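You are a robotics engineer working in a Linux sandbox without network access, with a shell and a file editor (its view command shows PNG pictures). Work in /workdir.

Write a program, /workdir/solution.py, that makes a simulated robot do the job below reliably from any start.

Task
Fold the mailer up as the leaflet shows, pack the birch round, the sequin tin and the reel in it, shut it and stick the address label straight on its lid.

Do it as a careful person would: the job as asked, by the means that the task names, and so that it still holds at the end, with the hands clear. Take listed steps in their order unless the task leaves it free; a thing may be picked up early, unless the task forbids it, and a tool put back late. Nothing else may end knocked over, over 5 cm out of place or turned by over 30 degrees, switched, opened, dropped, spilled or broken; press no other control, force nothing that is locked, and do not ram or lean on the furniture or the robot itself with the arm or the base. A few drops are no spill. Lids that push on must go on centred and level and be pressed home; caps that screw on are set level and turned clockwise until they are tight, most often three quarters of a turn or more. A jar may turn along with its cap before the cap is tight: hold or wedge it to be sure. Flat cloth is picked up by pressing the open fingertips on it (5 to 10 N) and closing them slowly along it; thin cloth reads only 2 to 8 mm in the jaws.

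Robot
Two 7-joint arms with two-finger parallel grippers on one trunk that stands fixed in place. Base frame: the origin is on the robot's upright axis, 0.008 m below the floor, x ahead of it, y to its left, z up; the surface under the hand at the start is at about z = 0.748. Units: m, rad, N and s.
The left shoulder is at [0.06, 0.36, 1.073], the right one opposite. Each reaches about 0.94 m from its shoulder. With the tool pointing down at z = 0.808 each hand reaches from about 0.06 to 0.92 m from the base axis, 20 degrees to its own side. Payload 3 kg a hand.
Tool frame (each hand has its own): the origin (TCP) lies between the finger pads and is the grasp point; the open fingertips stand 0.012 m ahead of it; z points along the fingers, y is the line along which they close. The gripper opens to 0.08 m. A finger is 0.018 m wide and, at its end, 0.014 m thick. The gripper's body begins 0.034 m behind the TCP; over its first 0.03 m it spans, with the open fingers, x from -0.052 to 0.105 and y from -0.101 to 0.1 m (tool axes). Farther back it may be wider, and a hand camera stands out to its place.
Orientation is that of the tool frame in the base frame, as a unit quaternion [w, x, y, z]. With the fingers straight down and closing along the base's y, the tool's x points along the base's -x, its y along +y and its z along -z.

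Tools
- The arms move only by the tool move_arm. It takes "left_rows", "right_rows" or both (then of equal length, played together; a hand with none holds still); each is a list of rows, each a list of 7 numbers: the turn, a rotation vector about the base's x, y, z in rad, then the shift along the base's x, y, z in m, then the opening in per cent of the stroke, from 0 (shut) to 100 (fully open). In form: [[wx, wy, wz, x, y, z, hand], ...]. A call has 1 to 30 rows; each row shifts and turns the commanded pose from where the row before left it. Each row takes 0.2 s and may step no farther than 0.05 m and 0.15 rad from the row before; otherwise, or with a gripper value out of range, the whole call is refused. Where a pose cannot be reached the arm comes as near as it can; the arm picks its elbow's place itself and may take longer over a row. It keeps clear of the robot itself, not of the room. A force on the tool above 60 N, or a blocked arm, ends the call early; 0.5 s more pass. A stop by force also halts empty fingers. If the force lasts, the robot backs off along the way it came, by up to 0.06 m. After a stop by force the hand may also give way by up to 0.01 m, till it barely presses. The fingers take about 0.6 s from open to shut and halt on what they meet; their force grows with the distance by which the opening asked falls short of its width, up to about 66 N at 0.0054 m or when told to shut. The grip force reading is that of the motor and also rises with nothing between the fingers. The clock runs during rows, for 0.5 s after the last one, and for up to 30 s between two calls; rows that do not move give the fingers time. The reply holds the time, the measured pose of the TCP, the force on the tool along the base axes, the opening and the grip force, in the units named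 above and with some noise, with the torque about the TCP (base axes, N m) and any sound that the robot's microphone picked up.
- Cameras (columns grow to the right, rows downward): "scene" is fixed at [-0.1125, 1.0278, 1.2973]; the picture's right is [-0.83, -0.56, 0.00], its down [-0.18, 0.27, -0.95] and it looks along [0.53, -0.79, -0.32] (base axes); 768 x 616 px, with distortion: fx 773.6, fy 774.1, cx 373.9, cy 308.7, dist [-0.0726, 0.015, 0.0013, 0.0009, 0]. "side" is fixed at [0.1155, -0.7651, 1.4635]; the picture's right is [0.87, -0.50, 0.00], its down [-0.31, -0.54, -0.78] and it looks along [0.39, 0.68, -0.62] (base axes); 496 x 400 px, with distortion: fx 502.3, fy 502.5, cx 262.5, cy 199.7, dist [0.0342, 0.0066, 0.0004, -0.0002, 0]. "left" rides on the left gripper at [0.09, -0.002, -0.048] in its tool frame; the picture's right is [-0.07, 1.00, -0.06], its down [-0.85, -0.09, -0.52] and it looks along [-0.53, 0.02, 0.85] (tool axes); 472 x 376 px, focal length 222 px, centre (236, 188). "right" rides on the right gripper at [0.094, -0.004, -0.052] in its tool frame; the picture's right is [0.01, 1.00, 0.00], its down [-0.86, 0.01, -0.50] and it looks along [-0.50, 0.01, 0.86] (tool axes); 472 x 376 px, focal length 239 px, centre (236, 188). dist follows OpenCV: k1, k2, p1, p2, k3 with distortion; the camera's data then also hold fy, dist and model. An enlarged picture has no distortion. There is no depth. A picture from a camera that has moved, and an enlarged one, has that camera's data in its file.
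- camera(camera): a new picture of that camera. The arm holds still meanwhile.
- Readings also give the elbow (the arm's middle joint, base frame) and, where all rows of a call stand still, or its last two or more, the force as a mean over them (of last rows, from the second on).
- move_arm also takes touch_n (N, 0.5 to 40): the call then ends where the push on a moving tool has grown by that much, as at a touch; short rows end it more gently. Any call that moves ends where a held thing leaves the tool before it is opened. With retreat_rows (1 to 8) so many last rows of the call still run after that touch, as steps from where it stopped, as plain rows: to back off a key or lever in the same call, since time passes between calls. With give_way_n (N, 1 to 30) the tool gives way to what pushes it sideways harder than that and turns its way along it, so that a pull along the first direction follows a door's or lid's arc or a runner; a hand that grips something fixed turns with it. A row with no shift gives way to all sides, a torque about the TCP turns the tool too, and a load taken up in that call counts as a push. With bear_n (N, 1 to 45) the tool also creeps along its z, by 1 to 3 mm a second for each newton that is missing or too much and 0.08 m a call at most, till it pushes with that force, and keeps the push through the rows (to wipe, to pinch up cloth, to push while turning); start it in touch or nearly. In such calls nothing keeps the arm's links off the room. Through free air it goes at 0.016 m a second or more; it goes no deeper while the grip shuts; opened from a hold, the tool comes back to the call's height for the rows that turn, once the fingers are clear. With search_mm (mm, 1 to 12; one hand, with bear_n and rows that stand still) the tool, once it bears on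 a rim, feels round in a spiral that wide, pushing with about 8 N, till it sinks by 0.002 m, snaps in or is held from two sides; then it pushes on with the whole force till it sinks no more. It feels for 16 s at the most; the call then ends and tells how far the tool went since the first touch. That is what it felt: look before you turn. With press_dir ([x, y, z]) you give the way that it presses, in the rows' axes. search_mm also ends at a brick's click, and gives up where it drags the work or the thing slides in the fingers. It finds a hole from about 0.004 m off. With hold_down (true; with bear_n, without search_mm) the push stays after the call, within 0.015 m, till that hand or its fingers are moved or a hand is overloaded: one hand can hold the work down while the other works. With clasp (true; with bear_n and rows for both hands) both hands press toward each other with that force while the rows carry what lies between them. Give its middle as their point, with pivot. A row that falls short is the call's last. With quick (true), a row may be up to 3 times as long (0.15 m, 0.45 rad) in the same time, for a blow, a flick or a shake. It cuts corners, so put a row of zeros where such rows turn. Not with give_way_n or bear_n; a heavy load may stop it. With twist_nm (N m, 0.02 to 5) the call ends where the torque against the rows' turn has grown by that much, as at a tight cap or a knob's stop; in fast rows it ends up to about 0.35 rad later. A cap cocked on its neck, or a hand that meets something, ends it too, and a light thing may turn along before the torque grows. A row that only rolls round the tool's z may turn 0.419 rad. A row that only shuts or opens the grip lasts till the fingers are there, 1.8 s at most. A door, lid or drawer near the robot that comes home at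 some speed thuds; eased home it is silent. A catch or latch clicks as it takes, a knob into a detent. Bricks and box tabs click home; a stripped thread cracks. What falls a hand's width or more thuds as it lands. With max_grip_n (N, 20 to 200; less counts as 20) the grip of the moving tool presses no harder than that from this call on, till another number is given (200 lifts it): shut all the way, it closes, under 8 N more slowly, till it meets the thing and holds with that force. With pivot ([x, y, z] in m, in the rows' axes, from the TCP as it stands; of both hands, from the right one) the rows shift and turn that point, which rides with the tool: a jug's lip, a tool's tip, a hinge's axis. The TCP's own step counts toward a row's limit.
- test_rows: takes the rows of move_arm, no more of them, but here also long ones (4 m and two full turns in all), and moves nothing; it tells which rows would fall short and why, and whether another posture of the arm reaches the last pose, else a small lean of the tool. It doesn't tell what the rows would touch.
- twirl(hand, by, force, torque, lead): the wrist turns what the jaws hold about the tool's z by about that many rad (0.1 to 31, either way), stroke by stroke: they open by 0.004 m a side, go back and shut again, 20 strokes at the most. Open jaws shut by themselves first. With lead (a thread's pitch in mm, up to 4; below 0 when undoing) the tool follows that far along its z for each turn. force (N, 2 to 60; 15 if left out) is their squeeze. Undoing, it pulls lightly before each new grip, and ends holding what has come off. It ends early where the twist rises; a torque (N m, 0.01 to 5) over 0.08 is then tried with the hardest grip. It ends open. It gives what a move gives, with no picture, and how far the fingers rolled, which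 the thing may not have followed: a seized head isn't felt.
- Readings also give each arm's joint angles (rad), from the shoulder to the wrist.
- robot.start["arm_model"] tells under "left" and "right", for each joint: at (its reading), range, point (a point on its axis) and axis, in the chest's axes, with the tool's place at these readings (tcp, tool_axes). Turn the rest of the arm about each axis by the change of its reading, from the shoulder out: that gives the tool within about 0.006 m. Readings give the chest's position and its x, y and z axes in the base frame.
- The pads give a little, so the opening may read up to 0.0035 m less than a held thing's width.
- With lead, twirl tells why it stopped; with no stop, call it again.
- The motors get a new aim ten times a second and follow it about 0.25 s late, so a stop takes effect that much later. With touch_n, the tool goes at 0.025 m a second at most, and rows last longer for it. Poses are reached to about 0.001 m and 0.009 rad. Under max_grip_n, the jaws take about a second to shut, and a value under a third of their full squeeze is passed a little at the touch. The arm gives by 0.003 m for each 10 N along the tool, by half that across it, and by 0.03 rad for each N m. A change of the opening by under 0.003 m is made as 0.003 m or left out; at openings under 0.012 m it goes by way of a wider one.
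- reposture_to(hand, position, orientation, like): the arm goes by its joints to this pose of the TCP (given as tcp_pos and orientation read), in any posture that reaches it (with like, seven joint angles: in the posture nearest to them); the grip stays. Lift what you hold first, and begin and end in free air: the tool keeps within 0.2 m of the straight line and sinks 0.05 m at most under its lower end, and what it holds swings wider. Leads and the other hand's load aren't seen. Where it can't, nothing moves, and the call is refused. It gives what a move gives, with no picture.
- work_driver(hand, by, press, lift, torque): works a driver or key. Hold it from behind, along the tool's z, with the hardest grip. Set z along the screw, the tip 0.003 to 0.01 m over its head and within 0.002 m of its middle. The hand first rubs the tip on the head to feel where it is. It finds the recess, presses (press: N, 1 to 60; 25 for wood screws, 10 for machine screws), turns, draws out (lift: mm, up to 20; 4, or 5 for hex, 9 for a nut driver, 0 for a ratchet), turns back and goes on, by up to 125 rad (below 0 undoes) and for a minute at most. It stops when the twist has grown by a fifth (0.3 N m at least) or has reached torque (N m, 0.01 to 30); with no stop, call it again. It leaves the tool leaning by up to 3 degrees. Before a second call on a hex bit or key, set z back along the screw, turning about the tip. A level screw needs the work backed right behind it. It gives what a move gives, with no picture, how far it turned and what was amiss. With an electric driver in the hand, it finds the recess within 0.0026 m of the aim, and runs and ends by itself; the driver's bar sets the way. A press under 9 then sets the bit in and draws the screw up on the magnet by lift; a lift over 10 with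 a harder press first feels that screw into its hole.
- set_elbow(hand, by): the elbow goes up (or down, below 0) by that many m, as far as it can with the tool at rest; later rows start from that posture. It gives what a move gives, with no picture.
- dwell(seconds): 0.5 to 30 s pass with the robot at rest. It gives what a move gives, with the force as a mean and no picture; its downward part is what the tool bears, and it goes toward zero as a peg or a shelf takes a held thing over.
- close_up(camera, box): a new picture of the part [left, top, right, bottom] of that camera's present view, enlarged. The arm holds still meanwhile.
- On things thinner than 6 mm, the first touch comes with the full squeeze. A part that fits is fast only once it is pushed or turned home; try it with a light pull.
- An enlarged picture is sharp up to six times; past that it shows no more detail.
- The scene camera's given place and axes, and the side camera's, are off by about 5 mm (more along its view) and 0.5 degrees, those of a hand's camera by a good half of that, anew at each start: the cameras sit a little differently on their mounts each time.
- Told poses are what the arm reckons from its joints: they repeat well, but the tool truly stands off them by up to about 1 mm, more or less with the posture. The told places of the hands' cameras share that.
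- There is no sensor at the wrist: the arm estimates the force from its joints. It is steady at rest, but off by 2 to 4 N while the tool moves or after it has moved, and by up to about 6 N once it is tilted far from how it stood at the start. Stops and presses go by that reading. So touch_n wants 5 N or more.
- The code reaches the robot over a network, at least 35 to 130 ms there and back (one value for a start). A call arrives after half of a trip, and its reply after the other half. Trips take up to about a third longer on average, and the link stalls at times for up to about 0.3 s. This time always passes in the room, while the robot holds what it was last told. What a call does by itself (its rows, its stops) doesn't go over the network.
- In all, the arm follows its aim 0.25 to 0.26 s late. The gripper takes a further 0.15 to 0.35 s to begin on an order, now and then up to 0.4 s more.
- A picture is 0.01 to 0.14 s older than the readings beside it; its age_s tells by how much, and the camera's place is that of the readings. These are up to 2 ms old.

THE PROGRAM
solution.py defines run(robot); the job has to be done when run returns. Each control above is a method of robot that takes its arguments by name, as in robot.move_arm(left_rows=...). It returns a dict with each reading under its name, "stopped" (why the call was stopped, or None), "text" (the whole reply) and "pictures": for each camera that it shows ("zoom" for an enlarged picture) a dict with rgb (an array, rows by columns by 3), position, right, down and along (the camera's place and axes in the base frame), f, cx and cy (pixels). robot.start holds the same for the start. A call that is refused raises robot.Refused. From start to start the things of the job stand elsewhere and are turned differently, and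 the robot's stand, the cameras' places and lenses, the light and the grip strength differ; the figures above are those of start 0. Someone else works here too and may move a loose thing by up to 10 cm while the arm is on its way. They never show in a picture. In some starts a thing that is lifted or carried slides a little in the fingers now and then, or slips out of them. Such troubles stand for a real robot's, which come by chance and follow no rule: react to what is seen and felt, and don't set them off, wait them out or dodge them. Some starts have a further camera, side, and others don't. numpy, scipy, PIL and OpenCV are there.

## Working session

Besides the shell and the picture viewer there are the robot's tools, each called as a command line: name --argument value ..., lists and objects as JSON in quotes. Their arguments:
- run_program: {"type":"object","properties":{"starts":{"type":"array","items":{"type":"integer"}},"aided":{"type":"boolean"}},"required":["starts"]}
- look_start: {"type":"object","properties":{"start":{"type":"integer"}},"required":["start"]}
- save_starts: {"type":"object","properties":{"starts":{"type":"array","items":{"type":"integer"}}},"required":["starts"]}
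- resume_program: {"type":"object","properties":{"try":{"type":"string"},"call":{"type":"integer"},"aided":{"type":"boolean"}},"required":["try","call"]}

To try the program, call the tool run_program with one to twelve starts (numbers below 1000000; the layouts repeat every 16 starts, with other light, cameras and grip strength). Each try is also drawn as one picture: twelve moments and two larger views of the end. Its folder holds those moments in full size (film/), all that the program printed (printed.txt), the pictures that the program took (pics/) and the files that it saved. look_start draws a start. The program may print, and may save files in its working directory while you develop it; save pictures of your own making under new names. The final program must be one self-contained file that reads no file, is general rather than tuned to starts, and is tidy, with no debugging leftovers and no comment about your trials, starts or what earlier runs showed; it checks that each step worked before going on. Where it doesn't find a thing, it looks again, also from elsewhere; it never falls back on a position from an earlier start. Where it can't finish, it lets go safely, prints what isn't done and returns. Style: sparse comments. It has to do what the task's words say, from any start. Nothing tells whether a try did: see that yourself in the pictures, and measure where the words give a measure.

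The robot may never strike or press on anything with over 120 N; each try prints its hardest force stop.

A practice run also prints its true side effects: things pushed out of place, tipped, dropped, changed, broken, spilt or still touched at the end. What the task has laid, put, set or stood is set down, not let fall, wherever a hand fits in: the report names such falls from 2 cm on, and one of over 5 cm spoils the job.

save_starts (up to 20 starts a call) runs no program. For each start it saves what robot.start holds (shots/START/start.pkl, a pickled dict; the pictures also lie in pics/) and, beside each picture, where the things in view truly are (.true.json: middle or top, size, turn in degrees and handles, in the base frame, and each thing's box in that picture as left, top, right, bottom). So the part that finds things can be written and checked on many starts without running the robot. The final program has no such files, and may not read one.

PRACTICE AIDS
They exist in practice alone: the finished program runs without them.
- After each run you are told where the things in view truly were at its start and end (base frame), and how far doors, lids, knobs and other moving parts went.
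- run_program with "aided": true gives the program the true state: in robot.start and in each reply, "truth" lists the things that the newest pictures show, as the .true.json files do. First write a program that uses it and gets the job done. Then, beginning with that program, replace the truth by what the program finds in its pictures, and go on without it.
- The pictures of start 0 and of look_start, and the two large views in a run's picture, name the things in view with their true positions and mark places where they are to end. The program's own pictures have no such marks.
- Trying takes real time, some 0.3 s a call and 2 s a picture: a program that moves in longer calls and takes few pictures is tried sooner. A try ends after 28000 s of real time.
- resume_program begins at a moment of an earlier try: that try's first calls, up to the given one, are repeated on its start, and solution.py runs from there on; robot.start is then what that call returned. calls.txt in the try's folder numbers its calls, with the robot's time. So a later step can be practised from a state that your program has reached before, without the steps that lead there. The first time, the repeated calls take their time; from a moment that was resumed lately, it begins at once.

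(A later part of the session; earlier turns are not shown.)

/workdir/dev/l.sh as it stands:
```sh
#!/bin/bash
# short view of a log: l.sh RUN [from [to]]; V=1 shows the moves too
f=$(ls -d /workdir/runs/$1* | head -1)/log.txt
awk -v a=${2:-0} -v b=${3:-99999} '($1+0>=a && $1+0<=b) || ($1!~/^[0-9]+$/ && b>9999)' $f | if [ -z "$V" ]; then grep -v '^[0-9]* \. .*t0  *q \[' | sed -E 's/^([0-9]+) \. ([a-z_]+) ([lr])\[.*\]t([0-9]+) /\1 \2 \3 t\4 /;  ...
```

```bash
cd /workdir; V=1 dev/l.sh 083_start119 0 240 | grep -E "bear|lift" | awk '{print $1,$3,$4,$5,$6,$9}' | grep -E "bear| -?[0-3]\.[0-9]?\] " | tr '\n' ';' | cut -c1-1100; echo; grep -E "^ *(69|114)[ :.]" runs/083_start119/calls.txt | cut -c1-300; dev/l.sh 083_start116 272 330 | grep -v " spot \| way " | cut -c1-120
```

```text
34 bear r[120.1 44.6 -0.9] 23];39 lift l[-82.1 -150.6 0.3] 1];40 lift l[-83. -139.7 0.5] 0];65 bear r[85.2 32.8 2.8] 25];89 bear r[85.3 32.7 2.8] 24];114 bear l[-71.6 105. 5.1] 1];132 bear l[-71.5 104.9 4.7] 25];137 lift r[50.6 331.9 0.3] 1];138 lift r[53.1 323. 2.5] 1];151 lift r[165.5 201.8 0.4] 2];152 lift r[157.9 203.6 1.1] 1];165 lift r[171. 87.7 0.3] 2];166 lift r[164.3 87.6 0.7] 0];188 lift r[259.3 -0.4 0.5] 2];189 lift r[249.7 1. 1.7] 1];216 bear r[44.7 135.6 3. -7;221 lift l[-166.1 203.5 0.2] 4];222 lift l[-157.4 204.1 0.6] 4];235 lift l[-170.8 88.3 0.4] 0];236 lift l[-163.7 88.8 0.8] 3];

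69 152.1 s move_arm
114 259.9 s move_arm
272 fit 0.22 err [1.3 43.6 -0.6] BW:121/42 L:-38/-21 LIW:36/46
272 fit 0.56 err [0.5 -0.8 -0.2] L:-40/-21 LLW:96/93 LIW:31/46
272 fit 0.69 err [0.3 -0.5 -0.1] BW:45/42 L:-26/-21 LIW:30/46
276 fit 0.72 err [-0. -0.8 -0.2] BW:45/42 LWT:55/9 LIW:30/46
283 fit 0.81 err [0.7 -0.6 0.4] LWT:55/9 LIW:30/46 RLW:94/90
288 first_side r BW=88 L=-78
290 first_side r L=-48
293 rise l BW=47 L=-5
294 rise l t3 BW=44 L=0
295 travel l t2
296 travel l t2
297 fit 0.29 err [59.7 -2.1 2.1] BW:90/44 L:-53/0 LWT:55/9 LIW:30/46 RLW:94/90
297 fit 0.50 err [150.5 -24.9 64. ] BW:91/44 L:-52/0 LWT:55/9 LIW:30/46 RLW:94/90
297 fit 0.52 err [150.2 -24.8 64. ] BW:90/44 L:-53/0 LWT:55/9 LIW:30/46 RLW:94/90
298 rise l t2
299 travel l t2
300 travel l t2
301 fit 0.07 err [151.6 -24.1 64.2] FW:88/92 BW:90/43 L:-53/-0 LWT:55/9 LIW:30/46 RLW:94/90
301 fit 0.42 err [1.2 50.3 -0.4] BW:90/43 L:-53/-0 LWT:55/9 LIW:30/46 RLW:94/90
301 fit 0.45 err [0.7 50.2 0. ] BW:90/43 L:-53/-0 LWT:55/9 LIW:30/46 RLW:94/90
301 PRINT locking the first side wall: the mailer does not look as expected
303 loosen l t2
304 rise l t2
306 loosen r L=-17
316 fit 0.09 err [150.6 -25. 66.4] BW:104/44 L:60/-17 LWT:55/9 LIW:31/46 RLW:94/90
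316 fit 0.77 err [0.6 0.5 0.2] BW:47/44 L:-24/-17 LWT:55/9 LIW:30/46 RLW:94/90
316 fit 0.81 err [0.2 -0. 0.3] L:-21/-17 LWT:56/9 LIW:32/46
320 fit 0.59 err [-0.5 -0.4 0.1] LWT:56/9 LIW:32/46
320 fit 0.21 err [12. -1.6 -3.2] BW:47/44 LWT:56/9 LIW:32/46
320 fit 0.20 err [12.3 -1.8 -3.2] BW:47/44 LWT:56/9 LIW:32/46
320 fit 0.26 err [2.1 -1.9 0.2] LWT:56/9 LIW:32/46
320 fit 0.25 err [3.3 -14.5 -0.8] BW:47/44 LWT:56/9 LIW:32/46
320 fit 0.31 err [3.2 -17.8 0.1] BW:48/44 LWT:56/9 LIW:32/46
327 fit 0.75 err [0.7 -0.4 -0. ] LWT:56/9 LIW:32/46 RLW:93/90
```

```bash
cd /workdir; V=1 dev/l.sh 083_start122 | awk '/== shutting/{f=1} f' | grep -E " shut|wedge|bear|L=|BW=|PRINT|reach|fit| lid " | head -32 | cut -c1-130
```

```text
439 == shutting the lid cpu 81
443 fit 0.88 err [-0.8 -0.3 -0.1] 
446 . bear l[-103.6 -0.6 66. ] F[-9 -3 27] w71.4 M[460 -20 -95]t0
449 fit 0.81 err [-1.3 -1. -0. ] 
451 . shut r[10.8 133.3 148.9] F[-2 -1 3] w80.0 M[460 -20 -95]t0 L=-55 TF=80
452 . shut r[10.9 -34.1 148. ] F[1 1 5] w80.0 M[460 -20 -95]t0 L=42 TF=63
453 . squeeze r[10.7 -21.4 116.6] F[-1 -4 3] w44.5 M[472 -27 -95]t0 L=56 TF=90
454 . squeeze r[10.6 -31.8 93.4] F[1 -3 3] w47.6 M[476 -27 -95]t0 L=70 TF=76
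456 . shut r[10.4 -56.1 80.2] F[-1 -1 3] w80.0 M[467 -27 -96]t0 L=83 TF=63
457 . wedge r[10.6 -56.2 75.4] F[-2 -3 3] w80.0 M[466 -27 -96]t0 L=86 TF=51
458 . wedge r[10.1 -60.1 74.8] F[0 1 6] w80.0 M[465 -27 -96]t0
459 . rise r[10.1 -61.6 147.2] F[0 -2 -1] w80.0 M[461 -26 -95]t0 L=52
463 fit 0.63 err [1.1 -0.1 -0.1] L:85/52 TF:90/51
463 fit 0.10 err [-45. 45.1 -71.7] L:83/52 TF:90/51
463 fit 0.11 err [-46.6 43. -69.9] L:84/52 TF:28/51
463 lid 93.0 52.3
483 fit 0.54 err [0.1 -0.7 -0.2] L:93/52 TF:90/51
483 fit 0.51 err [0. -0.7 -0.2] L:93/52 TF:90/51
483 fit 0.52 err [0. -0.7 -0.2] L:93/52 TF:90/51
485 . lay r[21.7 -25.9 90.2] F[1 -2 4] w0.4 M[462 -26 -95]t0 L=86
491 . leave l[6.1 15.1 87.6] F[-8 15 0] w0.0 M[459 -23 -96]t0 L=83
493 . bear l[7.6 15.2 79.8] F[-5 -1 12] w0.0 M[460 -24 -96]t0 L=86
496 . leave l[7.1 74.6 153.9] F[-3 2 1] w0.0 M[457 -24 -96]t0 L=72 TF=54
497 . travel l[399.6 314.4 233.5] F[2 0 0] w0.0 M[462 -24 -95]t0 L=69 TF=56
498 . rise r[18.6 -79.2 124.6] F[2 -3 2] w28.5 M[462 -24 -95]t0 L=56
499 . travel r[19.7 1. 149.4] F[-1 -2 1] w80.0 M[491 -44 -113]t0 L=53 TF=51
500 fit 0.04 err [-28.7 14.3 16.4] L:93/53 TF:90/51
500 fit 0.25 err [-2.9 6.8 -0.2] L:93/53 TF:90/51
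500 fit 0.22 err [-2. 8.8 -0.1] L:93/53 TF:90/51
500 PRINT pressing the label down: the mailer does not look as expected
513 fit 0.11 err [-20. 17.9 14.2] L:93/53 TF:90/51
513 fit 0.46 err [1.9 0.6 -0.3] L:93/53 TF:90/51
```

```bash
cd /workdir && wc src/*.py && cat src/10_base.py src/20_hand.py
```

```text
  119   460  3193 src/10_base.py
  148   674  6416 src/20_hand.py
   88   535  4062 src/30_model.py
  261  1642 13201 src/40_see.py
  108   679  5657 src/45_things.py
  106   752  5842 src/50_plan.py
  250  1769 12404 src/60_folds.py
   76   554  4050 src/65_label.py
  563  2769 27217 src/70_job.py
   15    67   587 src/90_run.py
 1734  9901 82629 total
"""Folds the mailer, packs the three goods, shuts the lid and sticks the label on it.

Lengths are in mm and angles in degrees, except in the robot's own calls.
The mailer's frame lies on the table under the middle of its floor, x to the
right and y toward the lid. A side k is -1 for left and +1 for right.
"""
from collections import namedtuple
from contextlib import suppress
from itertools import product

import cv2
import numpy as np
from scipy import ndimage
from scipy.optimize import least_squares, linear_sum_assignment
from scipy.spatial import ConvexHull
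from scipy.spatial.distance import cdist
from scipy.spatial.transform import Rotation

X, Y, Z = np.eye(3)
SIDES = (-1, 1)
TIP = 12
DOWN = np.array([[0.0, -1, 0], [-1, 0, 0], [0, 0, -1]])

Pose = namedtuple("Pose", "p R gap")
norm = np.linalg.norm


class Trouble(Exception):
    """A step did not go as planned and may be tried again."""


class FellShort(Trouble):
    """An arm could not reach a pose."""


class Slipped(Trouble):
    """A move ended because the jaws no longer felt what they held."""


def cos(a):
    return np.cos(np.radians(a))


def sin(a):
    return np.sin(np.radians(a))


def bearing(v):
    return np.degrees(np.arctan2(v[..., 1], v[..., 0]))


def wrap(a, period=360):
    return (a + period / 2) % period - period / 2


def unit(v):
    return v / (norm(v, axis=-1, keepdims=True) + 1e-12)


def turn(axis, angle=1.0):
    return cv2.Rodrigues(np.radians(angle) * np.asarray(axis, float))[0]


def tool(x, y, z, yaw=0, rx=0, ry=0, gap=0, jaw=0):
    """The pose that puts the fingertips, or a point `jaw` beside them, on x, y, z.

    At yaw 0 the jaws close along x and the camera is on the -y side.
    """
    R = turn(X, rx) @ turn(Y, ry) @ turn(Z, yaw) @ DOWN
    return Pose(np.array([x, y, z]) - R @ [0, jaw, TIP], R, gap)


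def raised(pose, z):
    return pose._replace(p=np.array([*pose.p[:2], z + TIP]))


def attitude(R):
    """Splits a tool's orientation into its lean and the heading of its camera."""
    axis = np.cross(-Z, R[:, 2])
    lean = unit(axis) * np.degrees(np.arctan2(norm(axis), -R[2, 2]))
    return lean, bearing(-turn(lean).T @ R[:, 0])


class Frame:
    """An upright frame, given in the base frame."""

    def __init__(self, x=0.0, y=0.0, yaw=0.0, z=0.0):
        self.spot, self.z = np.array([x, y, yaw], float), z

    @property
    def o(self):
        return np.array([*self.spot[:2], self.z])

    @property
    def R(self):
        return turn(Z, self.spot[2])

    def out(self, points):
        return np.asarray(points) @ self.R.T + self.o

    def into(self, points):
        return (np.asarray(points) - self.o) @ self.R

    def place(self, pose):
        return Pose(self.out(pose.p), self.R @ pose.R, pose.gap)


def spread(spots, points):
    """Where local points lie for each of many spots (x, y, yaw): spots by points by 3."""
    x, y, yaw = np.asarray(spots, np.float32).T[..., None]
    u, v, w = np.asarray(points, np.float32).T
    c, s = cos(yaw), sin(yaw)
    return np.stack([x + c * u - s * v, y + s * u + c * v, w + 0 * x], -1)


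def grid(*axes):
    return np.stack(np.meshgrid(*axes, indexing="ij"), -1).reshape(-1, len(axes))


class Hand:
    """One arm. Poses are given in `frame`, that of the thing it is working on."""

    def __init__(self, robot, side):
        self.robot, self.side = robot, side
        self.name = "right" if side > 0 else "left"
        self.reply = robot.start
        model = robot.start["arm_model"][self.name]
        self.shoulder = 1000 * np.add(robot.start["chest position"], model["point"][0])
        self.roll_range = np.degrees(model["range"][6])
        self.frame = Frame()
        self.aim = self.measured()
        self.mount = np.zeros(6)

    def reading(self, what):
        return np.array(self.reply[f"{self.name}_{what}"], float)

    def measured(self):
        R = Rotation.from_quat(np.roll(self.reading("orientation"), -1)).as_matrix()
        return Pose(1000 * self.reading("tcp_pos"), R, self.width)

    @property
    def width(self):
        return 1000 * float(self.reading("gripper_width"))

    @property
    def tip(self):
        p, R, _ = self.measured()
        return self.frame.into(p + TIP * R[:, 2])

    @property
    def force(self):
        return self.reading("wrist_force") @ self.frame.R

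    def resync(self):
        self.aim = self.measured()._replace(gap=self.aim.gap)

    def here(self, x=0, y=0, z=0, gap=None):
        p, R, now = self.aim
        return Pose(self.frame.into(p) + [x, y, z], self.frame.R.T @ R, now if gap is None else gap)

    def rows(self, poses, step, spin_step=0.14):
        poses, rows = [self.aim, *map(self.frame.place, poses)], []
        for last, pose in zip(poses, poses[1:]):
            spin, shift = Rotation.from_matrix(pose.R @ last.R.T).as_rotvec(), pose.p - last.p
            n = max(1, int(np.ceil(max(norm(shift) / step, norm(spin) / spin_step) - 1e-6)))
            rows += [[*spin / n, *shift / n / 1000, np.clip(pose.gap / 0.8, 0, 100)]] * n
        return np.array(rows).tolist()

    def reaches(self, *poses):
        return "fall short" not in self.robot.test_rows(**{f"{self.name}_rows": self.rows(poses, 500, 2)})["text"]

    def go(self, *poses, step=20, wait=0, **options):
        """Moves through the poses at `step` mm a row; tells whether a touch ended the move."""
        rows, self.aim = self.rows(poses, step), self.frame.place(poses[-1])
        rows += [[0] * 6 + rows[-1][6:]] * wait
        for i in range(0, len(rows), 30):
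            self.reply = self.robot.move_arm(**{f"{self.name}_rows": rows[i:i + 30]}, **options)
            stop = self.reply["stopped"]
            if stop or "out of reach" in self.reply["text"]:
                self.resync()
                if stop and "as much as was asked" in stop:
                    return True
                if not stop:
                    raise FellShort(f"the {self.name} hand fell short")
                raise Slipped(stop) if "left the tool" in stop else Trouble(stop)
        if "bear_n" in options:
            self.resync()
        return False

    def squeeze(self, *poses, **options):
        """Like go, for card that gives way in the jaws, which the robot may take for a lost load."""
        for _ in range(3):
            with suppress(Slipped):
                return self.go(*poses, **options)
            poses = poses[np.argmin([norm(pose.p - self.here().p) for pose in poses]):]
        return self.go(*poses, **options)

    def close(self, force=200):
        self.go(self.here(gap=0), wait=6, max_grip_n=force)
        return self.width

    def open(self, gap):
        self.go(self.here(gap=gap), wait=4)

    def loosen(self, gap):
        """Takes any downward push off before opening, so that the hand does not drop."""
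        lift = max(0, self.force[2]) / 2.2
        self.go(*2 * [self.here(z=lift)], self.here(z=lift, gap=gap), wait=4)

    def bear(self, force, way=-Z):
        self.go(self.here(), wait=7, bear_n=force, hold_down=True, press_dir=(self.frame.R @ way).tolist())

    def rise(self, z):
        if self.tip[2] < z - 3:
            try:
                self.go(self.here(z=z - self.tip[2]), step=30, wait=1)
            except FellShort:
                x, y, _ = 60 * unit(self.frame.into(self.shoulder) - self.tip)
                self.go(self.here(x, y, z - self.tip[2]), wait=1)
            self.resync()

    def roll(self, p, heading):
        """Roughly how far the last joint is from the middle of its range at this place and heading."""
        return wrap(self.side * (bearing(p - self.shoulder) - heading) - self.roll_range.mean())

    def route(self, pose):
        """Steps to a pose that turn the hand the way round that the wrist allows."""
        ends = []
        for p, R, _ in (self.here(), pose):
            lean, heading = attitude(R)
            heading += self.frame.spot[2]
            at = self.frame.out(p)
            heading = bearing(at - self.shoulder) - self.side * (self.roll_range.mean() + self.roll(at, heading))
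            ends.append(np.r_[p, lean, heading - self.frame.spot[2] - 90])
        change = ends[1] - ends[0]
        n = int(max(norm(change[:3]) / 42, norm(change[3:]) / 7.5)) + 2
        return [Pose(v[:3], turn(v[3:6]) @ turn(Z, v[6]) @ DOWN, pose.gap) for v in np.linspace(*ends, n)[1:]]

    def travel(self, frame, pose, over):
        """Goes to a pose in free air, with the fingertips at least at height `over` on the way."""
        self.frame = frame
        self.rise(over)
        above = raised(pose, max(over, pose.p[2] - TIP))
        try:
            self.go(*self.route(above), step=45, wait=1)
            twisted = abs(self.reading("joint angles")[4]) > 1.2 and norm(attitude(pose.R)[0]) < 15
        except FellShort:
            twisted = True
        if twisted:
            self.reposture(above)
        if norm(above.p - pose.p) > 1:
            self.go(pose, step=25, wait=1)
        self.resync()

    def reposture(self, pose, like=None):
        p, R, _ = self.frame.place(pose)
        roll = self.roll(p, attitude(R)[1]) + self.roll_range.mean()
        like = like or [self.side * np.radians(bearing(p - self.shoulder)), 0, 0, 2.3, 0, 1.0, np.radians(roll)]
        try:
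            self.reply = self.robot.reposture_to(
                hand=self.name, position=(p / 1000).tolist(), like=[float(q) for q in like],
                orientation=np.roll(Rotation.from_matrix(R).as_quat(), 1).tolist())
        except self.robot.Refused as refusal:
            raise FellShort(str(refusal))
        self.resync()
```

```bash
cd /workdir && cat src/30_model.py src/40_see.py
```

```text
Panel = namedtuple("Panel", "parent hinge outward outline")


def pattern():
    """The mailer's panels as they lie flat, each with a point of its hinge."""
    def whole(half):
        return half + [(-x, y) for x, y in half[::-1]]

    table = {
        ("floor", 0): (None, (0, 61.5), -Y, whole([(98.5, -61.5), (98.5, 61.5)])),
        ("front", 0): (("floor", 0), (0, -61.5), -Y, whole([(95, -130.5), (95, -61.5)])),
        ("back", 0): (("floor", 0), (0, 61.5), Y, whole([(95, 61.5), (95, 130.5)])),
        ("lid", 0): (("back", 0), (0, 130.5), Y, whole([(87, 130.5), (87, 250.5)])),
        ("flap", 0): (("lid", 0), (0, 250.5), Y, whole([(82, 250.5), (82, 294), (76, 306), (64, 312.5)])),
    }
    for k in SIDES:
        for name, parent, outline in (
            ("front ear", ("front", 0), [(95, -128), (128, -126.5), (152, -113), (152, -66), (95, -64.5)]),
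            ("back ear", ("back", 0), [(95, 64.5), (152, 66), (152, 113), (128, 126.5), (95, 128)]),
            ("wing", ("lid", 0), [(87, 131.5), (108, 139), (126, 154), (146.5, 183), (146.5, 222), (87, 243)]),
            ("outer", ("floor", 0), [(98.5, -63), (167.5, -63), (167.5, 63), (98.5, 63)]),
            ("strip", ("outer", k), [(167.5, -58.5), (174, -58.5), (174, 58.5), (167.5, 58.5)]),
            ("inner", ("strip", k), [(174, -58.5), (240.5, -56), (240.5, 56), (174, 58.5)]),
        ):
            table[name, k] = (parent, (k * outline[0][0], 0), k * X, [(k * x, y) for x, y in outline[::k]])
    return {key: Panel(parent, np.array([*hinge, CARD / 2]), outward, np.array([(*p, CARD / 2) for p in outline]))
            for key, (parent, hinge, outward, outline) in table.items()}


CARD = 3.0
PANELS = pattern()


def rim(outline, spacing, margin=0):
    """Points along an anticlockwise level outline, and the outward normals there."""
    points, normals = [], []
    for a, b in zip(outline, np.roll(outline, -1, 0)):
        length = norm(b - a)
        if length > 2 * margin:
            for s in np.linspace(margin, length - margin, int((length - 2 * margin) / spacing) + 2):
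                points.append(a + (b - a) * s / length)
                normals.append(np.cross(b - a, Z) / length)
    return np.array(points), np.array(normals)


def folded(angles):
    """The rotation and shift that take each panel from flat to where it is at these angles."""
    moves = {None: (np.eye(3), np.zeros(3))}
    for key, panel in PANELS.items():
        R, t = moves[panel.parent]
        fold = turn(np.cross(panel.outward, Z), angles[key])
        moves[key] = R @ fold, t + R @ (panel.hinge - fold @ panel.hinge)
    del moves[None]
    return moves


class Mailer(Frame):
    def __init__(self, *place):
        super().__init__(*place)
        self.angles = dict.fromkeys(PANELS, 0.0)
        self.locked, self.unsure = set(), []

    def expect(self, angles):
        """Sets guessed angles, which the next look has to find out."""
        self.angles.update(angles)
        self.unsure = [key for key in PANELS if key in angles or key in self.unsure]

    def lock(self, *panels):
        self.angles.update(dict.fromkeys(panels, 90))
        self.locked, self.unsure = self.locked | set(panels), []

    def let_spring(self):
        """Let go before a side is locked, the raised back wall springs half open."""
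        if not self.locked and self.angles["back", 0] > 60:
            self.expect({("back", 0): 43, ("lid", 0): -40})

    def tipped(self):
        """The angles if the lid's weight has tipped the mailer back, so that the lid's end lies on the table."""
        tilt = self.angles["back", 0] * (0.61 if self.locked else 0.35)
        wall = self.angles["back", 0] - tilt
        return {("floor", 0): tilt, ("lid", 0): -wall - np.degrees(np.arcsin(69 / 120 * sin(wall)))}

    def shape(self):
        """Points on the edges of all panels, in the mailer's frame."""
        points = [rim(PANELS[key].outline, 35)[0] @ R.T + t for key, (R, t) in folded(self.angles).items()]
        return np.unique(np.round(np.vstack(points) / 4) * 4, axis=0)


def hand_spheres(pose, with_camera):
    spheres = [(0, k * (pose.gap / 2 + y), z, r) for k in SIDES
               for y, z, r in ((6, 6, 16), (8, -5, 16), (12, -17, 17), (16, -29, 20))]
    spheres += [(0, y, -66, 42) for y in range(-75, 76, 30)]
    if with_camera:
        spheres += [(60, 0, -80, 30), (102, 0, -62, 38)] + [(0, 0, z, 62) for z in (-120, -180, -240)]
    return [(pose.p + pose.R @ sphere[:3], sphere[3]) for sphere in spheres]


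class View:
    """A picture from a hand's camera; what the hands hide reads as NaN."""

    def __init__(self, picture, hand, own, other):
        self.hand, self.tool = hand, own.R
        self.told = 1000 * np.array(picture["position"])
        self.axes = np.array([picture[name] for name in ("right", "down", "along")])
        self.f, self.centre = picture["f"], np.array([picture["cx"], picture["cy"]]) - 0.5
        self.rgb = cv2.GaussianBlur(np.asarray(picture["rgb"], np.float32), (0, 0), 0.7)
        rays = self.rays(np.indices(self.rgb.shape[1::-1]).T)
        for centre, radius in hand_spheres(own, False) + hand_spheres(other, True):
            to = centre - self.told
            self.rgb[rays @ to > np.sqrt(max(to @ to - radius ** 2, 0))] = np.nan
        self.tone = np.log(self.rgb + 10)
        r, g, b = self.tone.transpose(2, 0, 1)
        self.red = np.tanh((r - g) / 2)
        self.white = self.tone.min(2)
        self.wood = 2.5 * np.minimum(r, g) - 1.5 * b
        rough = np.sqrt(abs(cv2.cornerMinEigenVal(np.nan_to_num(g), 3)))
        line = cv2.morphologyEx(np.nan_to_num(self.red), cv2.MORPH_BLACKHAT, np.ones((7, 7)))
        self.cuts = cv2.GaussianBlur(3 * rough + 2 * line + 0 * g, (0, 0), 1.0)
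        self.cuts -= 1.5 * np.nanmedian(self.cuts)

    @property
    def eye(self):
        return self.told + self.tool @ self.hand.mount[:3]

    @property
    def basis(self):
        return turn(self.tool @ self.hand.mount[3:]) @ self.axes.T

    def rays(self, pixels):
        flat = (pixels - self.centre) / self.f
        return unit(np.concatenate([flat, np.ones_like(flat[..., :1])], -1) @ self.basis.T)

    def project(self, points):
        d = (points - self.eye) @ self.basis
        return self.centre + self.f * d[..., :2] / np.maximum(d[..., 2:], 1)

    @staticmethod
    def sample(field, pixels):
        if field.ndim == 3:
            return np.stack([View.sample(field[..., i], pixels) for i in range(field.shape[2])], -1)
        return ndimage.map_coordinates(field, np.moveaxis(pixels, -1, 0)[::-1], order=1, cval=np.nan)

    def across(self, points, tangents, outward):
        """Pixels of edge points, and the unit steps in the picture that cross the edges outward."""
        at = self.project(points)
        step = unit(self.project(points + tangents) - at)[..., ::-1] * [1, -1]
        return at, step * np.sign(((self.project(points + outward) - at) * step).sum(-1, keepdims=True))

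    def edges(self, field, at, step, reach):
        """Where a field falls most steeply near each pixel, and by how much."""
        s = np.arange(-reach - 2, reach + 2.1, 0.5)
        profile = self.sample(field, at[:, None] + s[:, None] * step[:, None])
        fall, s = profile[:, :-6] - profile[:, 6:], s[3:-3]
        fall = norm(fall, axis=2) if fall.ndim == 3 else fall
        seen = ~np.isnan(fall).any(1)
        fall, rows = np.nan_to_num(fall), np.arange(len(at))
        i = (fall * (1 - 0.3 * (s / reach) ** 2))[:, 1:-1].argmax(1) + 1
        a, b, c = (fall[rows, i + j] for j in (-1, 0, 1))
        found = self.sharpen(self.sharpen(at + s[i, None] * step, step), step)
        return found, np.where(seen, b * (b >= np.maximum(a, c)), np.nan)

    def ridges(self, at, step, reach):
        """Where a cut edge of the card shows most near each pixel, and how strongly."""
        s = np.arange(-reach, reach + 0.1, 0.5)
        profile = self.sample(self.cuts, at[:, None] + s[:, None] * step[:, None])
        i = (profile * (1 - 0.3 * (s / reach) ** 2)).argmax(1)
        return at + s[i, None] * step, profile[np.arange(len(at)), i] * (abs(s[i]) < reach)

    def sharpen(self, at, step):
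        """Moves edge pixels to where the colour is half way between those on either side."""
        colours = self.sample(self.rgb, at[:, None] + np.linspace(-2.5, 2.5, 11)[:, None] * step[:, None])
        colours = colours - colours[:, -1:]
        inside = (colours * colours[:, :1]).sum(2) / ((colours[:, :1] ** 2).sum(2) + 1)
        return at + np.nan_to_num(0.5 * (np.clip(inside, 0, 1) - 0.5).sum(1, keepdims=True)) * step


class Chart:
    """A level grid of points, for pictures as from straight above."""

    def __init__(self, middle, half, cell):
        self.cell, self.corner = cell, np.array(middle, float) - [half, half, 0]
        steps = np.arange(0, 2 * half + 1e-6, cell)
        self.points = self.corner + grid(steps, steps, [0]).reshape(len(steps), len(steps), 3).swapaxes(0, 1)

    def draw(self, view, field):
        return view.sample(field, view.project(self.points))

    def cells(self, points, eye):
        ray = points - eye
        level = eye + ray * (self.corner[2] - eye[2]) / np.minimum(ray[:, 2:], -20)
        return (level - self.corner)[:, :2] / self.cell

    def place(self, cells):
        return self.corner[:2] + self.cell * np.asarray(cells)


def two_levels(values):
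    values = values[~np.isnan(values)]
    low, high = np.percentile(values, [10, 99])
    for _ in range(6):
        split = values >= (low + high) / 2
        low, high = np.median(values[~split]), np.median(values[split])
    return low, high


def search_mailer(mailer, views, reach, swing):
    """Moves the model to where its outline best covers the red in the views."""
    chart = Chart(mailer.o + CARD * Z, 340 + reach, 5)
    signs = []
    for view in views:
        low, high = two_levels(view.red)
        sign = np.clip(4 * (chart.draw(view, view.red) - low) / (high - low) - 2, -1, 1)
        signs.append(np.nan_to_num(sign).astype(np.float32))
    outlines = [PANELS[key].outline @ R.T + t for key, (R, t) in folded(mailer.angles).items()]
    found = []
    for yaw in mailer.spot[2] + np.arange(-swing, swing + 1, 2.5):
        frame, score = Frame(*mailer.spot[:2], yaw, mailer.z), 0
        for view, sign in zip(views, signs):
            shape = np.zeros((137, 137), np.float32)
            for outline in outlines:
                cells = chart.cells(frame.out(outline), view.eye) - reach / 5
                cv2.fillPoly(shape, [np.round(cells).astype(np.int32)], 1.0)
            score = score + cv2.matchTemplate(sign, shape, cv2.TM_CCORR)
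        _, best, _, cell = cv2.minMaxLoc(score)
        found.append((best, *(mailer.spot[:2] + 5 * np.array(cell) - reach), wrap(yaw + 90) - 90))
    mailer.spot = np.array(max(found)[1:])


class Outline:
    """The points on the panels' edges that a view should show, as borders of red or as brown lines."""

    rims = {key: rim(panel.outline, 6, 4) for key, panel in PANELS.items()}
    owner = np.concatenate([[i] * len(points) for i, (points, _) in enumerate(rims.values())])
    flat, outward = map(np.vstack, zip(*rims.values()))

    def __init__(self, mailer, view):
        self.mailer, self.view = mailer, view
        eye = mailer.into(view.eye)
        R, t = (np.array(part)[self.owner] for part in zip(*folded(mailer.angles).values()))
        points, outward = np.einsum("nij,nj->ni", R, self.flat) + t, np.einsum("nij,nj->ni", R, self.outward)
        face, sight, scale = R[:, :, 2], unit(eye - points), view.f / norm(eye - points, axis=1)
        slant = (sight * face).sum(1)
        cut = ~self.covered(self.flat + 0.7 * self.outward)
        facing = cut * (sight * outward).sum(1)
        lift = np.sign(slant)[:, None] * CARD / 2
        alone = np.all([np.isinf(self.depth(eye, points + lift * face + d * outward)) for d in (2, 7)], 0)
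        corrugated = abs(self.outward[:, 1]) > 0.5
        brown = (facing > 0.6) & (points[:, 2] > 10) & (corrugated | ~alone)
        lift[brown] = 0
        points = points + lift * face
        keep = brown | (alone | (CARD * facing * scale > 1.8)) & (abs(slant) > 0.15)
        keep &= self.depth(eye, points + np.where(brown, 1, -4)[:, None] * outward) > 0.995
        pixels, lines = view.project(mailer.out(points)), keep & brown
        keep &= brown | (cdist(pixels, pixels[lines]) > 6 * scale[lines]).all(1)
        self.owner, self.flat, self.brown = self.owner[keep], (self.flat + lift * Z)[keep], brown[keep]
        self.cut, self.slack = cut[keep], np.maximum(1, scale[keep])
        self.at, self.step = view.across(mailer.out(points[keep]), np.cross(face, outward)[keep] @ mailer.R.T,
                                         outward[keep] @ mailer.R.T)

    @staticmethod
    def within(points, outline):
        normals = np.cross(np.roll(outline, -1, 0) - outline, Z)
        return (points @ normals.T <= (outline * normals).sum(1)).all(1)

    def covered(self, points):
        return np.any([self.within(points, panel.outline) for panel in PANELS.values()], 0)

    def depth(self, eye, points):
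        """At what share of the way to each point its ray first meets the card."""
        first = np.full(len(points), np.inf)
        for key, (R, t) in folded(self.mailer.angles).items():
            start, ray = (eye - t) @ R, (points - eye) @ R
            share = (CARD / 2 - start[2]) / (ray[:, 2] + 1e-9)
            hit = (share > 0) & self.within(start + share[:, None] * ray, PANELS[key].outline)
            first[hit] = np.minimum(first, share)[hit]
        return first

    def evidence(self, panels):
        inside, outside = (self.view.sample(self.view.red, self.at + s * self.step) for s in (-2.5, 1.5))
        strength = np.where(self.brown, self.view.sample(self.view.cuts, self.at), inside - outside)
        counted = self.cut & np.isin(self.owner, [list(PANELS).index(key) for key in panels])
        return np.nansum(np.tanh(np.maximum(strength[counted], 0) / 0.12) - 0.3)

    def match(self, reach):
        self.found, self.fall = self.view.edges(self.view.red, self.at, self.step, max(reach, 5))
        some, step = self.brown, self.step * self.slack[:, None]
        self.found[some], self.fall[some] = self.view.ridges(self.at[some], step[some], reach)
        self.good = self.fall > 0.06
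        return self

    def errors(self, R, t):
        points = np.einsum("nij,nj->ni", R[self.owner], self.flat) + t[self.owner]
        return (((self.view.project(self.mailer.out(points)) - self.found) * self.step).sum(1) / self.slack)[self.good]


def scan_angles(mailer, views):
    """Sets the guessed panels, one after another, to the angles at which the model's edges show best."""
    def score(angle):
        mailer.angles[key] = angle
        return sum(Outline(mailer, view).evidence(settled) for view in views) - abs(angle - expected) / 20

    settled = set(PANELS) - set(mailer.unsure)
    for key in mailer.unsure:
        settled.add(key)
        expected = mailer.angles[key]
        mailer.angles[key] = max(np.arange(-70 if key[0] in ("lid", "front ear") else 0, 121, 2.0), key=score)


def lid_angle(mailer, view):
    """Seen from behind, the front edge of a nearly shut lid is where the red ends."""
    angles = np.arange(35.0, 100)
    edges = [[(x, 61.5 - 122 * sin(a), 72 + 122 * cos(a)) for x in range(-80, 81, 8)] for a in angles]
    red = view.sample(view.red, view.project(mailer.out(edges)))
    return angles[1 + np.nansum(red[2:] - red[:-2], 1).argmax()]


def fit_mailer(mailer, views, hands=()):
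    """Fits the model's edges to the views, and the given hands' cameras to the model.

    Returns the share of the edges that were found where the model has them.
    """
    give = [0.4 if abs(a) <= 8 or key in mailer.locked else 8 if key in mailer.unsure else 3
            for key, a in mailer.angles.items()]
    scale = np.r_[8, 8, 3, 10 if hands else 0, give, np.tile([3, 3, 3, 0.4, 0.4, 0.4], len(hands))]
    start = np.concatenate([mailer.spot, [mailer.z], list(mailer.angles.values())] + [hand.mount for hand in hands])

    def errors(change):
        spot, z, angles, *mounts = np.split(start + change * scale, np.cumsum([3, 1, len(PANELS), 6]))
        mailer.spot, mailer.z = spot, z[0]
        mailer.angles.update(zip(PANELS, angles))
        for hand, mount in zip(hands, mounts):
            hand.mount = mount
        R, t = map(np.array, zip(*folded(mailer.angles).values()))
        return np.concatenate([outline.errors(R, t) for outline in outlines])

    def cost(change):
        e = errors(change)
        return np.r_[0.6 * np.sign(e) * np.sqrt(np.log1p((e / soft) ** 2)) * soft, change]

    change = np.zeros(len(start))
    for reach, soft in ((10, 4), (6, 2), (3, 0.8), (3, 0.6)):
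        outlines = [Outline(mailer, view).match(reach) for view in views]
        change = least_squares(cost, change, method="lm", xtol=1e-3, ftol=1e-3).x
        near = abs(errors(change)) < 1.5
    mailer.angles.update({key: 0 for key, a in mailer.angles.items() if abs(a) < 4})
    mailer.angles.update(dict.fromkeys(mailer.locked, 90))
    return near.sum() / max(40, sum(np.isfinite(outline.fall).sum() for outline in outlines))
```

```bash
cd /workdir && cat src/45_things.py src/50_plan.py
```

```text
class Block(Frame):
    """Something that stands on the table, as an upright box."""

    def __init__(self, spot, size):
        super().__init__(*spot)
        self.size = np.array(size, float)

    def corners(self):
        return self.out(np.array([(-1, -1, 0), (1, -1, 0), (1, 1, 0), (-1, 1, 0)]) * self.size / 2)

    def distance(self, points):
        local = self.into(points)
        d = np.abs(local[..., :2]) - self.size[:2] / 2
        beside = np.hypot(*np.maximum(d, 0).T).T + np.minimum(d.max(-1), 0)
        return np.maximum(beside, 2 * (local[..., 2] - self.size[2]))


Plate = namedtuple("Plate", "field size slack sides")
BOARD = Plate("wood", (110, 252, 9), (12, 26, 0.5), (X, -X, Y, -Y))
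LABEL = Plate("white", (76, 114, 75), (4, 4, 4), (X, -X, Y, -Y))
LEAFLET_FOOT = Plate("white", (420, 50, 5), (30, 6, 1), (X, -X, -Y))


def fit_shape(views, field, shape, start, give, reach, normal=Z):
    """Fits a flat outline to the views; returns its parameters and the share of it that was found."""
    def errors(change):
        points = shape(start + change * give)[0]
        return np.concatenate([((view.project(points) - found) * step).sum(1)[fall > 0.08]
                               for view, step, found, fall in matches])

    def cost(change):
        e = errors(change)
        return np.r_[0.6 * np.sign(e) * np.sqrt(np.log1p((e / soft) ** 2)) * soft, change]

    change = np.zeros(len(start))
    for reach, soft in ((reach, reach / 3), (4, 1.2), (3, 0.6)):
        points, outward = shape(start + change * give)
        matches = []
        for view in views:
            at, step = view.across(points, np.cross(normal, outward), outward)
            matches.append((view, step, *view.edges(getattr(view, field), at, step, reach)))
        change = least_squares(cost, change, method="lm").x
    seen = sum(np.isfinite(match[3]).sum() for match in matches)
    return start + change * give, (abs(errors(change)) < 1.5).sum() / max(seen, 0.8 * len(points))


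def find_plate(views, plate, middle, half, skip=None):
    """The rectangle that stands out most on all its sides, or None. `middle` is on the table."""
    chart = Chart(middle + plate.size[2] * Z, half, 4)
    layers = np.ma.masked_invalid([chart.draw(view, getattr(view, plate.field)) for view in views])
    picture = np.ma.median(layers, 0).filled(np.nan).astype(np.float32)
    if skip:
        picture[skip.distance(chart.points * [1, 1, 0]) <= 0] = np.nan
    size, slack, centre = np.array(plate.size), np.array(plate.slack), (len(picture) - 1) / 2
    found = []
    for yaw in range(-180, 0, 3):
        warp = cv2.getRotationMatrix2D((centre, centre), yaw, 1)
        turned = cv2.warpAffine(picture, warp, picture.shape, borderValue=np.nan)
        contrasts = []
        for side in plate.sides:
            strip = tuple(np.where(side, 2, size / 5).astype(int)[:2])
            seen = cv2.blur(np.isfinite(turned).astype(np.float32), strip)
            mean = cv2.blur(np.nan_to_num(turned), strip) / np.where(seen > 0.6, seen, np.nan)
            inner, outer = (np.roll(mean, np.round(-side * (size + k * (slack + 10)) / 8).astype(int)[:2], (1, 0))
                            for k in SIDES)
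            contrasts.append(np.nan_to_num(inner - outer))
        _, best, _, cell = cv2.minMaxLoc(np.min(contrasts, 0) + 0.3 * np.mean(contrasts, 0))
        found.append((best, *chart.place(cv2.invertAffineTransform(warp) @ [*cell, 1]), yaw))

    def shape(v):
        frame, along = Frame(*v[:3], middle[2] + v[5]), np.linspace(-0.85, 0.85, 16)[:, None]
        points = np.vstack([(side + along * np.cross(Z, side)) * v[3:] / 2 for side in plate.sides])
        return frame.out(points), np.repeat(plate.sides, len(along), 0) @ frame.R.T

    contrast, *spot = max(found)
    fitted, share = fit_shape(views, plate.field, shape, np.r_[spot, size], np.r_[10, 10, 5, slack], 8)
    return Block(fitted[:3], fitted[3:]) if contrast > 0.15 and share > 0.4 else None


Disc = namedtuple("Disc", "top radius tone score")


def find_discs(views, middle, half):
    """Round tops at about the height of `middle`, the clearest first."""
    chart, radii, angles = Chart(middle, half, 1.5), np.arange(19.5, 31, 1.5), np.arange(0, 360, 10)
    ring = np.c_[cos(angles), sin(angles), 0 * angles]
    votes, voters = np.zeros((2, len(radii), *chart.points.shape[:2]))
    for view in views:
        gy, gx = np.gradient(cv2.GaussianBlur(chart.draw(view, view.tone), (0, 0), 0.7), axis=(0, 1))
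        for c, s, _ in ring:
            edge = np.clip((norm(c * gx + s * gy, axis=2) - 1.5 * norm(c * gy - s * gx, axis=2)) / 0.08, -0.5, 1)
            for i, radius in enumerate(radii):
                moved = np.roll(edge, (-round(radius * s / 1.5), -round(radius * c / 1.5)), (0, 1))
                votes[i] += np.nan_to_num(moved)
                voters[i] += np.isfinite(moved)
    votes /= np.maximum(voters, len(ring))
    score, discs = votes.max(0), []
    while score.max() > 0.7 and len(discs) < 6:
        cell = np.unravel_index(score.argmax(), score.shape)
        start = np.r_[chart.points[cell], radii[votes[:, cell[0], cell[1]].argmax()]]
        fitted, _ = fit_shape(views, "tone", lambda v: (v[:3] + v[3] * ring, ring), start, np.array([5, 5, 5, 2]), 4)
        face = np.vstack([fitted[:3] + share * fitted[3] * ring for share in (0.2, 0.4, 0.55)])
        tones = np.ma.masked_invalid(np.vstack([view.sample(view.tone, view.project(face)) for view in views]))
        discs.append(Disc(fitted[:3], fitted[3], np.ma.median(tones, 0).filled(0), score[cell]))
        score[norm(chart.points - start[:3], axis=2) < 36] = 0
    return discs


def hand_shape(pose):
    jaw = 13 + pose.gap / 2
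    fingers = [(x, k * (jaw + flare), TIP - z) for x in (-9, 9) for k in SIDES for flare, z in ((0, 0), (8, 25))]
    body = [(x, y, -34) for x in (-26, 26) for y in np.linspace(-101, 101, 5)]
    camera = [(x, y, -28) for x in (80, 118) for y in (-25, 25)]
    return np.array(fingers + body + camera) @ pose.R.T + pose.p


def excess(value, easy, limit):
    """0 while a value is on the easy side, 1 at its limit, and rising fast past it."""
    return np.maximum((value - easy) / (limit - easy), 0) ** 2


def crowding(spots, points, blocks):
    placed = spread(spots, points)
    return sum(excess(block.distance(placed).min(1), 25, 10) for block in blocks)


Needs = namedtuple("Needs", "poses rests room also", defaults=((), (), None))


class Room:
    """Finds places for the mailer where the hands have room and reach, and ways to slide it there."""

    def __init__(self, mailer, hands, blocks):
        self.mailer, self.hands, self.blocks, self.shunned = mailer, hands, blocks, []
        standing = [mailer.out(0.9 * PANELS["floor", 0].outline)] + [b.corners() for b in blocks.values()]
        self.table = ConvexHull(np.vstack(standing)[:, :2])

    def touched(self, point):
        """The table is only trusted where something stands on it, and round where a finger has felt it."""
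        self.table = ConvexHull(np.vstack([self.table.points, point[:2] + [(0, 0), (20, -80), (20, 80)]]))

    def arm_strain(self, spots, poses):
        reach, roll, near = np.zeros((3, len(spots)))
        wrists = {k: [] for k in SIDES}
        for k, pose in poses:
            hand = self.hands[k]
            tcp, wrist = (spread(spots, [pose.p, pose.p - 207 * pose.R[:, 2]]) + Z * self.mailer.z).swapaxes(0, 1)
            arm, axis = wrist - hand.shoulder, unit(tcp - wrist)
            cramped = (400, 330) if pose.R[2, 2] > -cos(30) else (375, 320)
            reach = np.maximum(reach, excess(norm(arm, axis=1), *cramped))
            arm -= 88 * unit(arm - axis * (arm * axis).sum(1, keepdims=True))
            reach = np.maximum(reach, excess(norm(arm, axis=1), 660, 695))
            roll = np.maximum(roll, excess(abs(hand.roll(tcp, attitude(pose.R)[1] + spots[:, 2])), 134, 154))
            wrists[k].append(wrist[:, :2])
        for k in SIDES:
            shoulder = self.hands[k].shoulder[:2]
            for own, other in product(wrists[k], wrists[-k]):
                arm, to = own - shoulder, other - shoulder
                along = np.clip((arm * to).sum(1) / (arm * arm).sum(1), 0, 1)
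                near = np.maximum(near, excess(norm(to - along[:, None] * arm, axis=1), 135, 115))
        return reach + roll + near

    def strain(self, spots, needs):
        """How badly each spot suits a step: 0 is easy, about 1 is at some limit."""
        spots = np.atleast_2d(spots)
        rests = spread(spots, [(x, y, 0) for x, y in ((-50, 15), (50, 15), (0, 110), *needs.rests)])
        outside = (rests[..., :2] @ self.table.equations[:, :2].T + self.table.equations[:, 2]).max((1, 2))
        total = excess(outside, -10, 10) + self.arm_strain(spots, needs.poses)
        points = np.vstack([self.mailer.shape(), *needs.room] + [hand_shape(pose) for _, pose in needs.poses])
        worth = np.flatnonzero(total < total.min() + 20)
        for some in np.array_split(worth, len(worth) // 1000 + 1):
            total[some] += crowding(spots[some], points, self.blocks.values())
        return total + self.strain(spots, needs.also) if needs.also else total

    def best_spot(self, needs, following=()):
        """A spot for a step, if possible one that also serves the following steps, and its strain."""
        now = self.mailer.spot
        spots = np.vstack([now, grid(np.arange(300, 700, 10), np.arange(-400, 401, 10), np.arange(-130, -49, 5))])
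        own = self.strain(spots, needs) + (wrap(spots[:, 2] + 90) / 50) ** 2
        own += sum(np.exp(-(((spots - spot) / (70, 70, 20)) ** 2).sum(1)) for spot in self.shunned)
        if own[0] < max(0.35, own.min() + 0.2):
            return now, own[0]
        good = own < own.min() + 0.18
        spots, own = spots[good], own[good]
        cost = own + norm(spots[:, :2] - now[:2], axis=1) / 1500 + norm(spots[:, :2] - [470, 0], axis=1) / 1500
        later = np.zeros(len(spots))
        for step in following:
            later = np.maximum(later, self.strain(spots, step))
            cost += 0.5 * np.minimum(later, 0.5)
        return spots[cost.argmin()], own[cost.argmin()]

    def way(self, goal, needs):
        """Spots that lead the mailer to the goal, and the worst strain on the way."""
        start, cell = self.mailer.spot, np.array([10, 10, 3])
        change = np.r_[goal[:2] - start[:2], wrap(goal[2] - start[2])]
        end = np.round(change / cell).astype(int)
        low, high = np.minimum(end, 0) - [9, 9, 4], np.maximum(end, 0) + [9, 9, 4]
        cells = grid(*map(np.arange, low, high + 1))
        strain = self.strain(start + cells * cell, needs).reshape(high - low + 1)
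        steps = grid(*[(-1, 0, 1)] * 3)
        length = 0.05 * norm(steps, axis=1)
        togo = np.full(strain.shape, 1e9)
        togo[tuple(end - low)] = 0
        for _ in range(sum(strain.shape)):
            togo = np.minimum(togo, ndimage.grey_erosion(togo, structure=-length.reshape(3, 3, 3)) + strain)
        path = [-low]
        while togo[tuple(path[-1])] > 0:
            around = np.clip(path[-1] + steps, 0, high - low)
            left = togo[tuple(around.T)]
            path.append(around[np.where(left < togo[tuple(path[-1])], left + length, np.inf).argmin()])
        spots = np.vstack([start + (np.array(path) + low) * cell, start + change, start + change])
        return ndimage.uniform_filter1d(spots, 3, axis=0, mode="nearest"), strain[tuple(np.array(path).T)].max()
```

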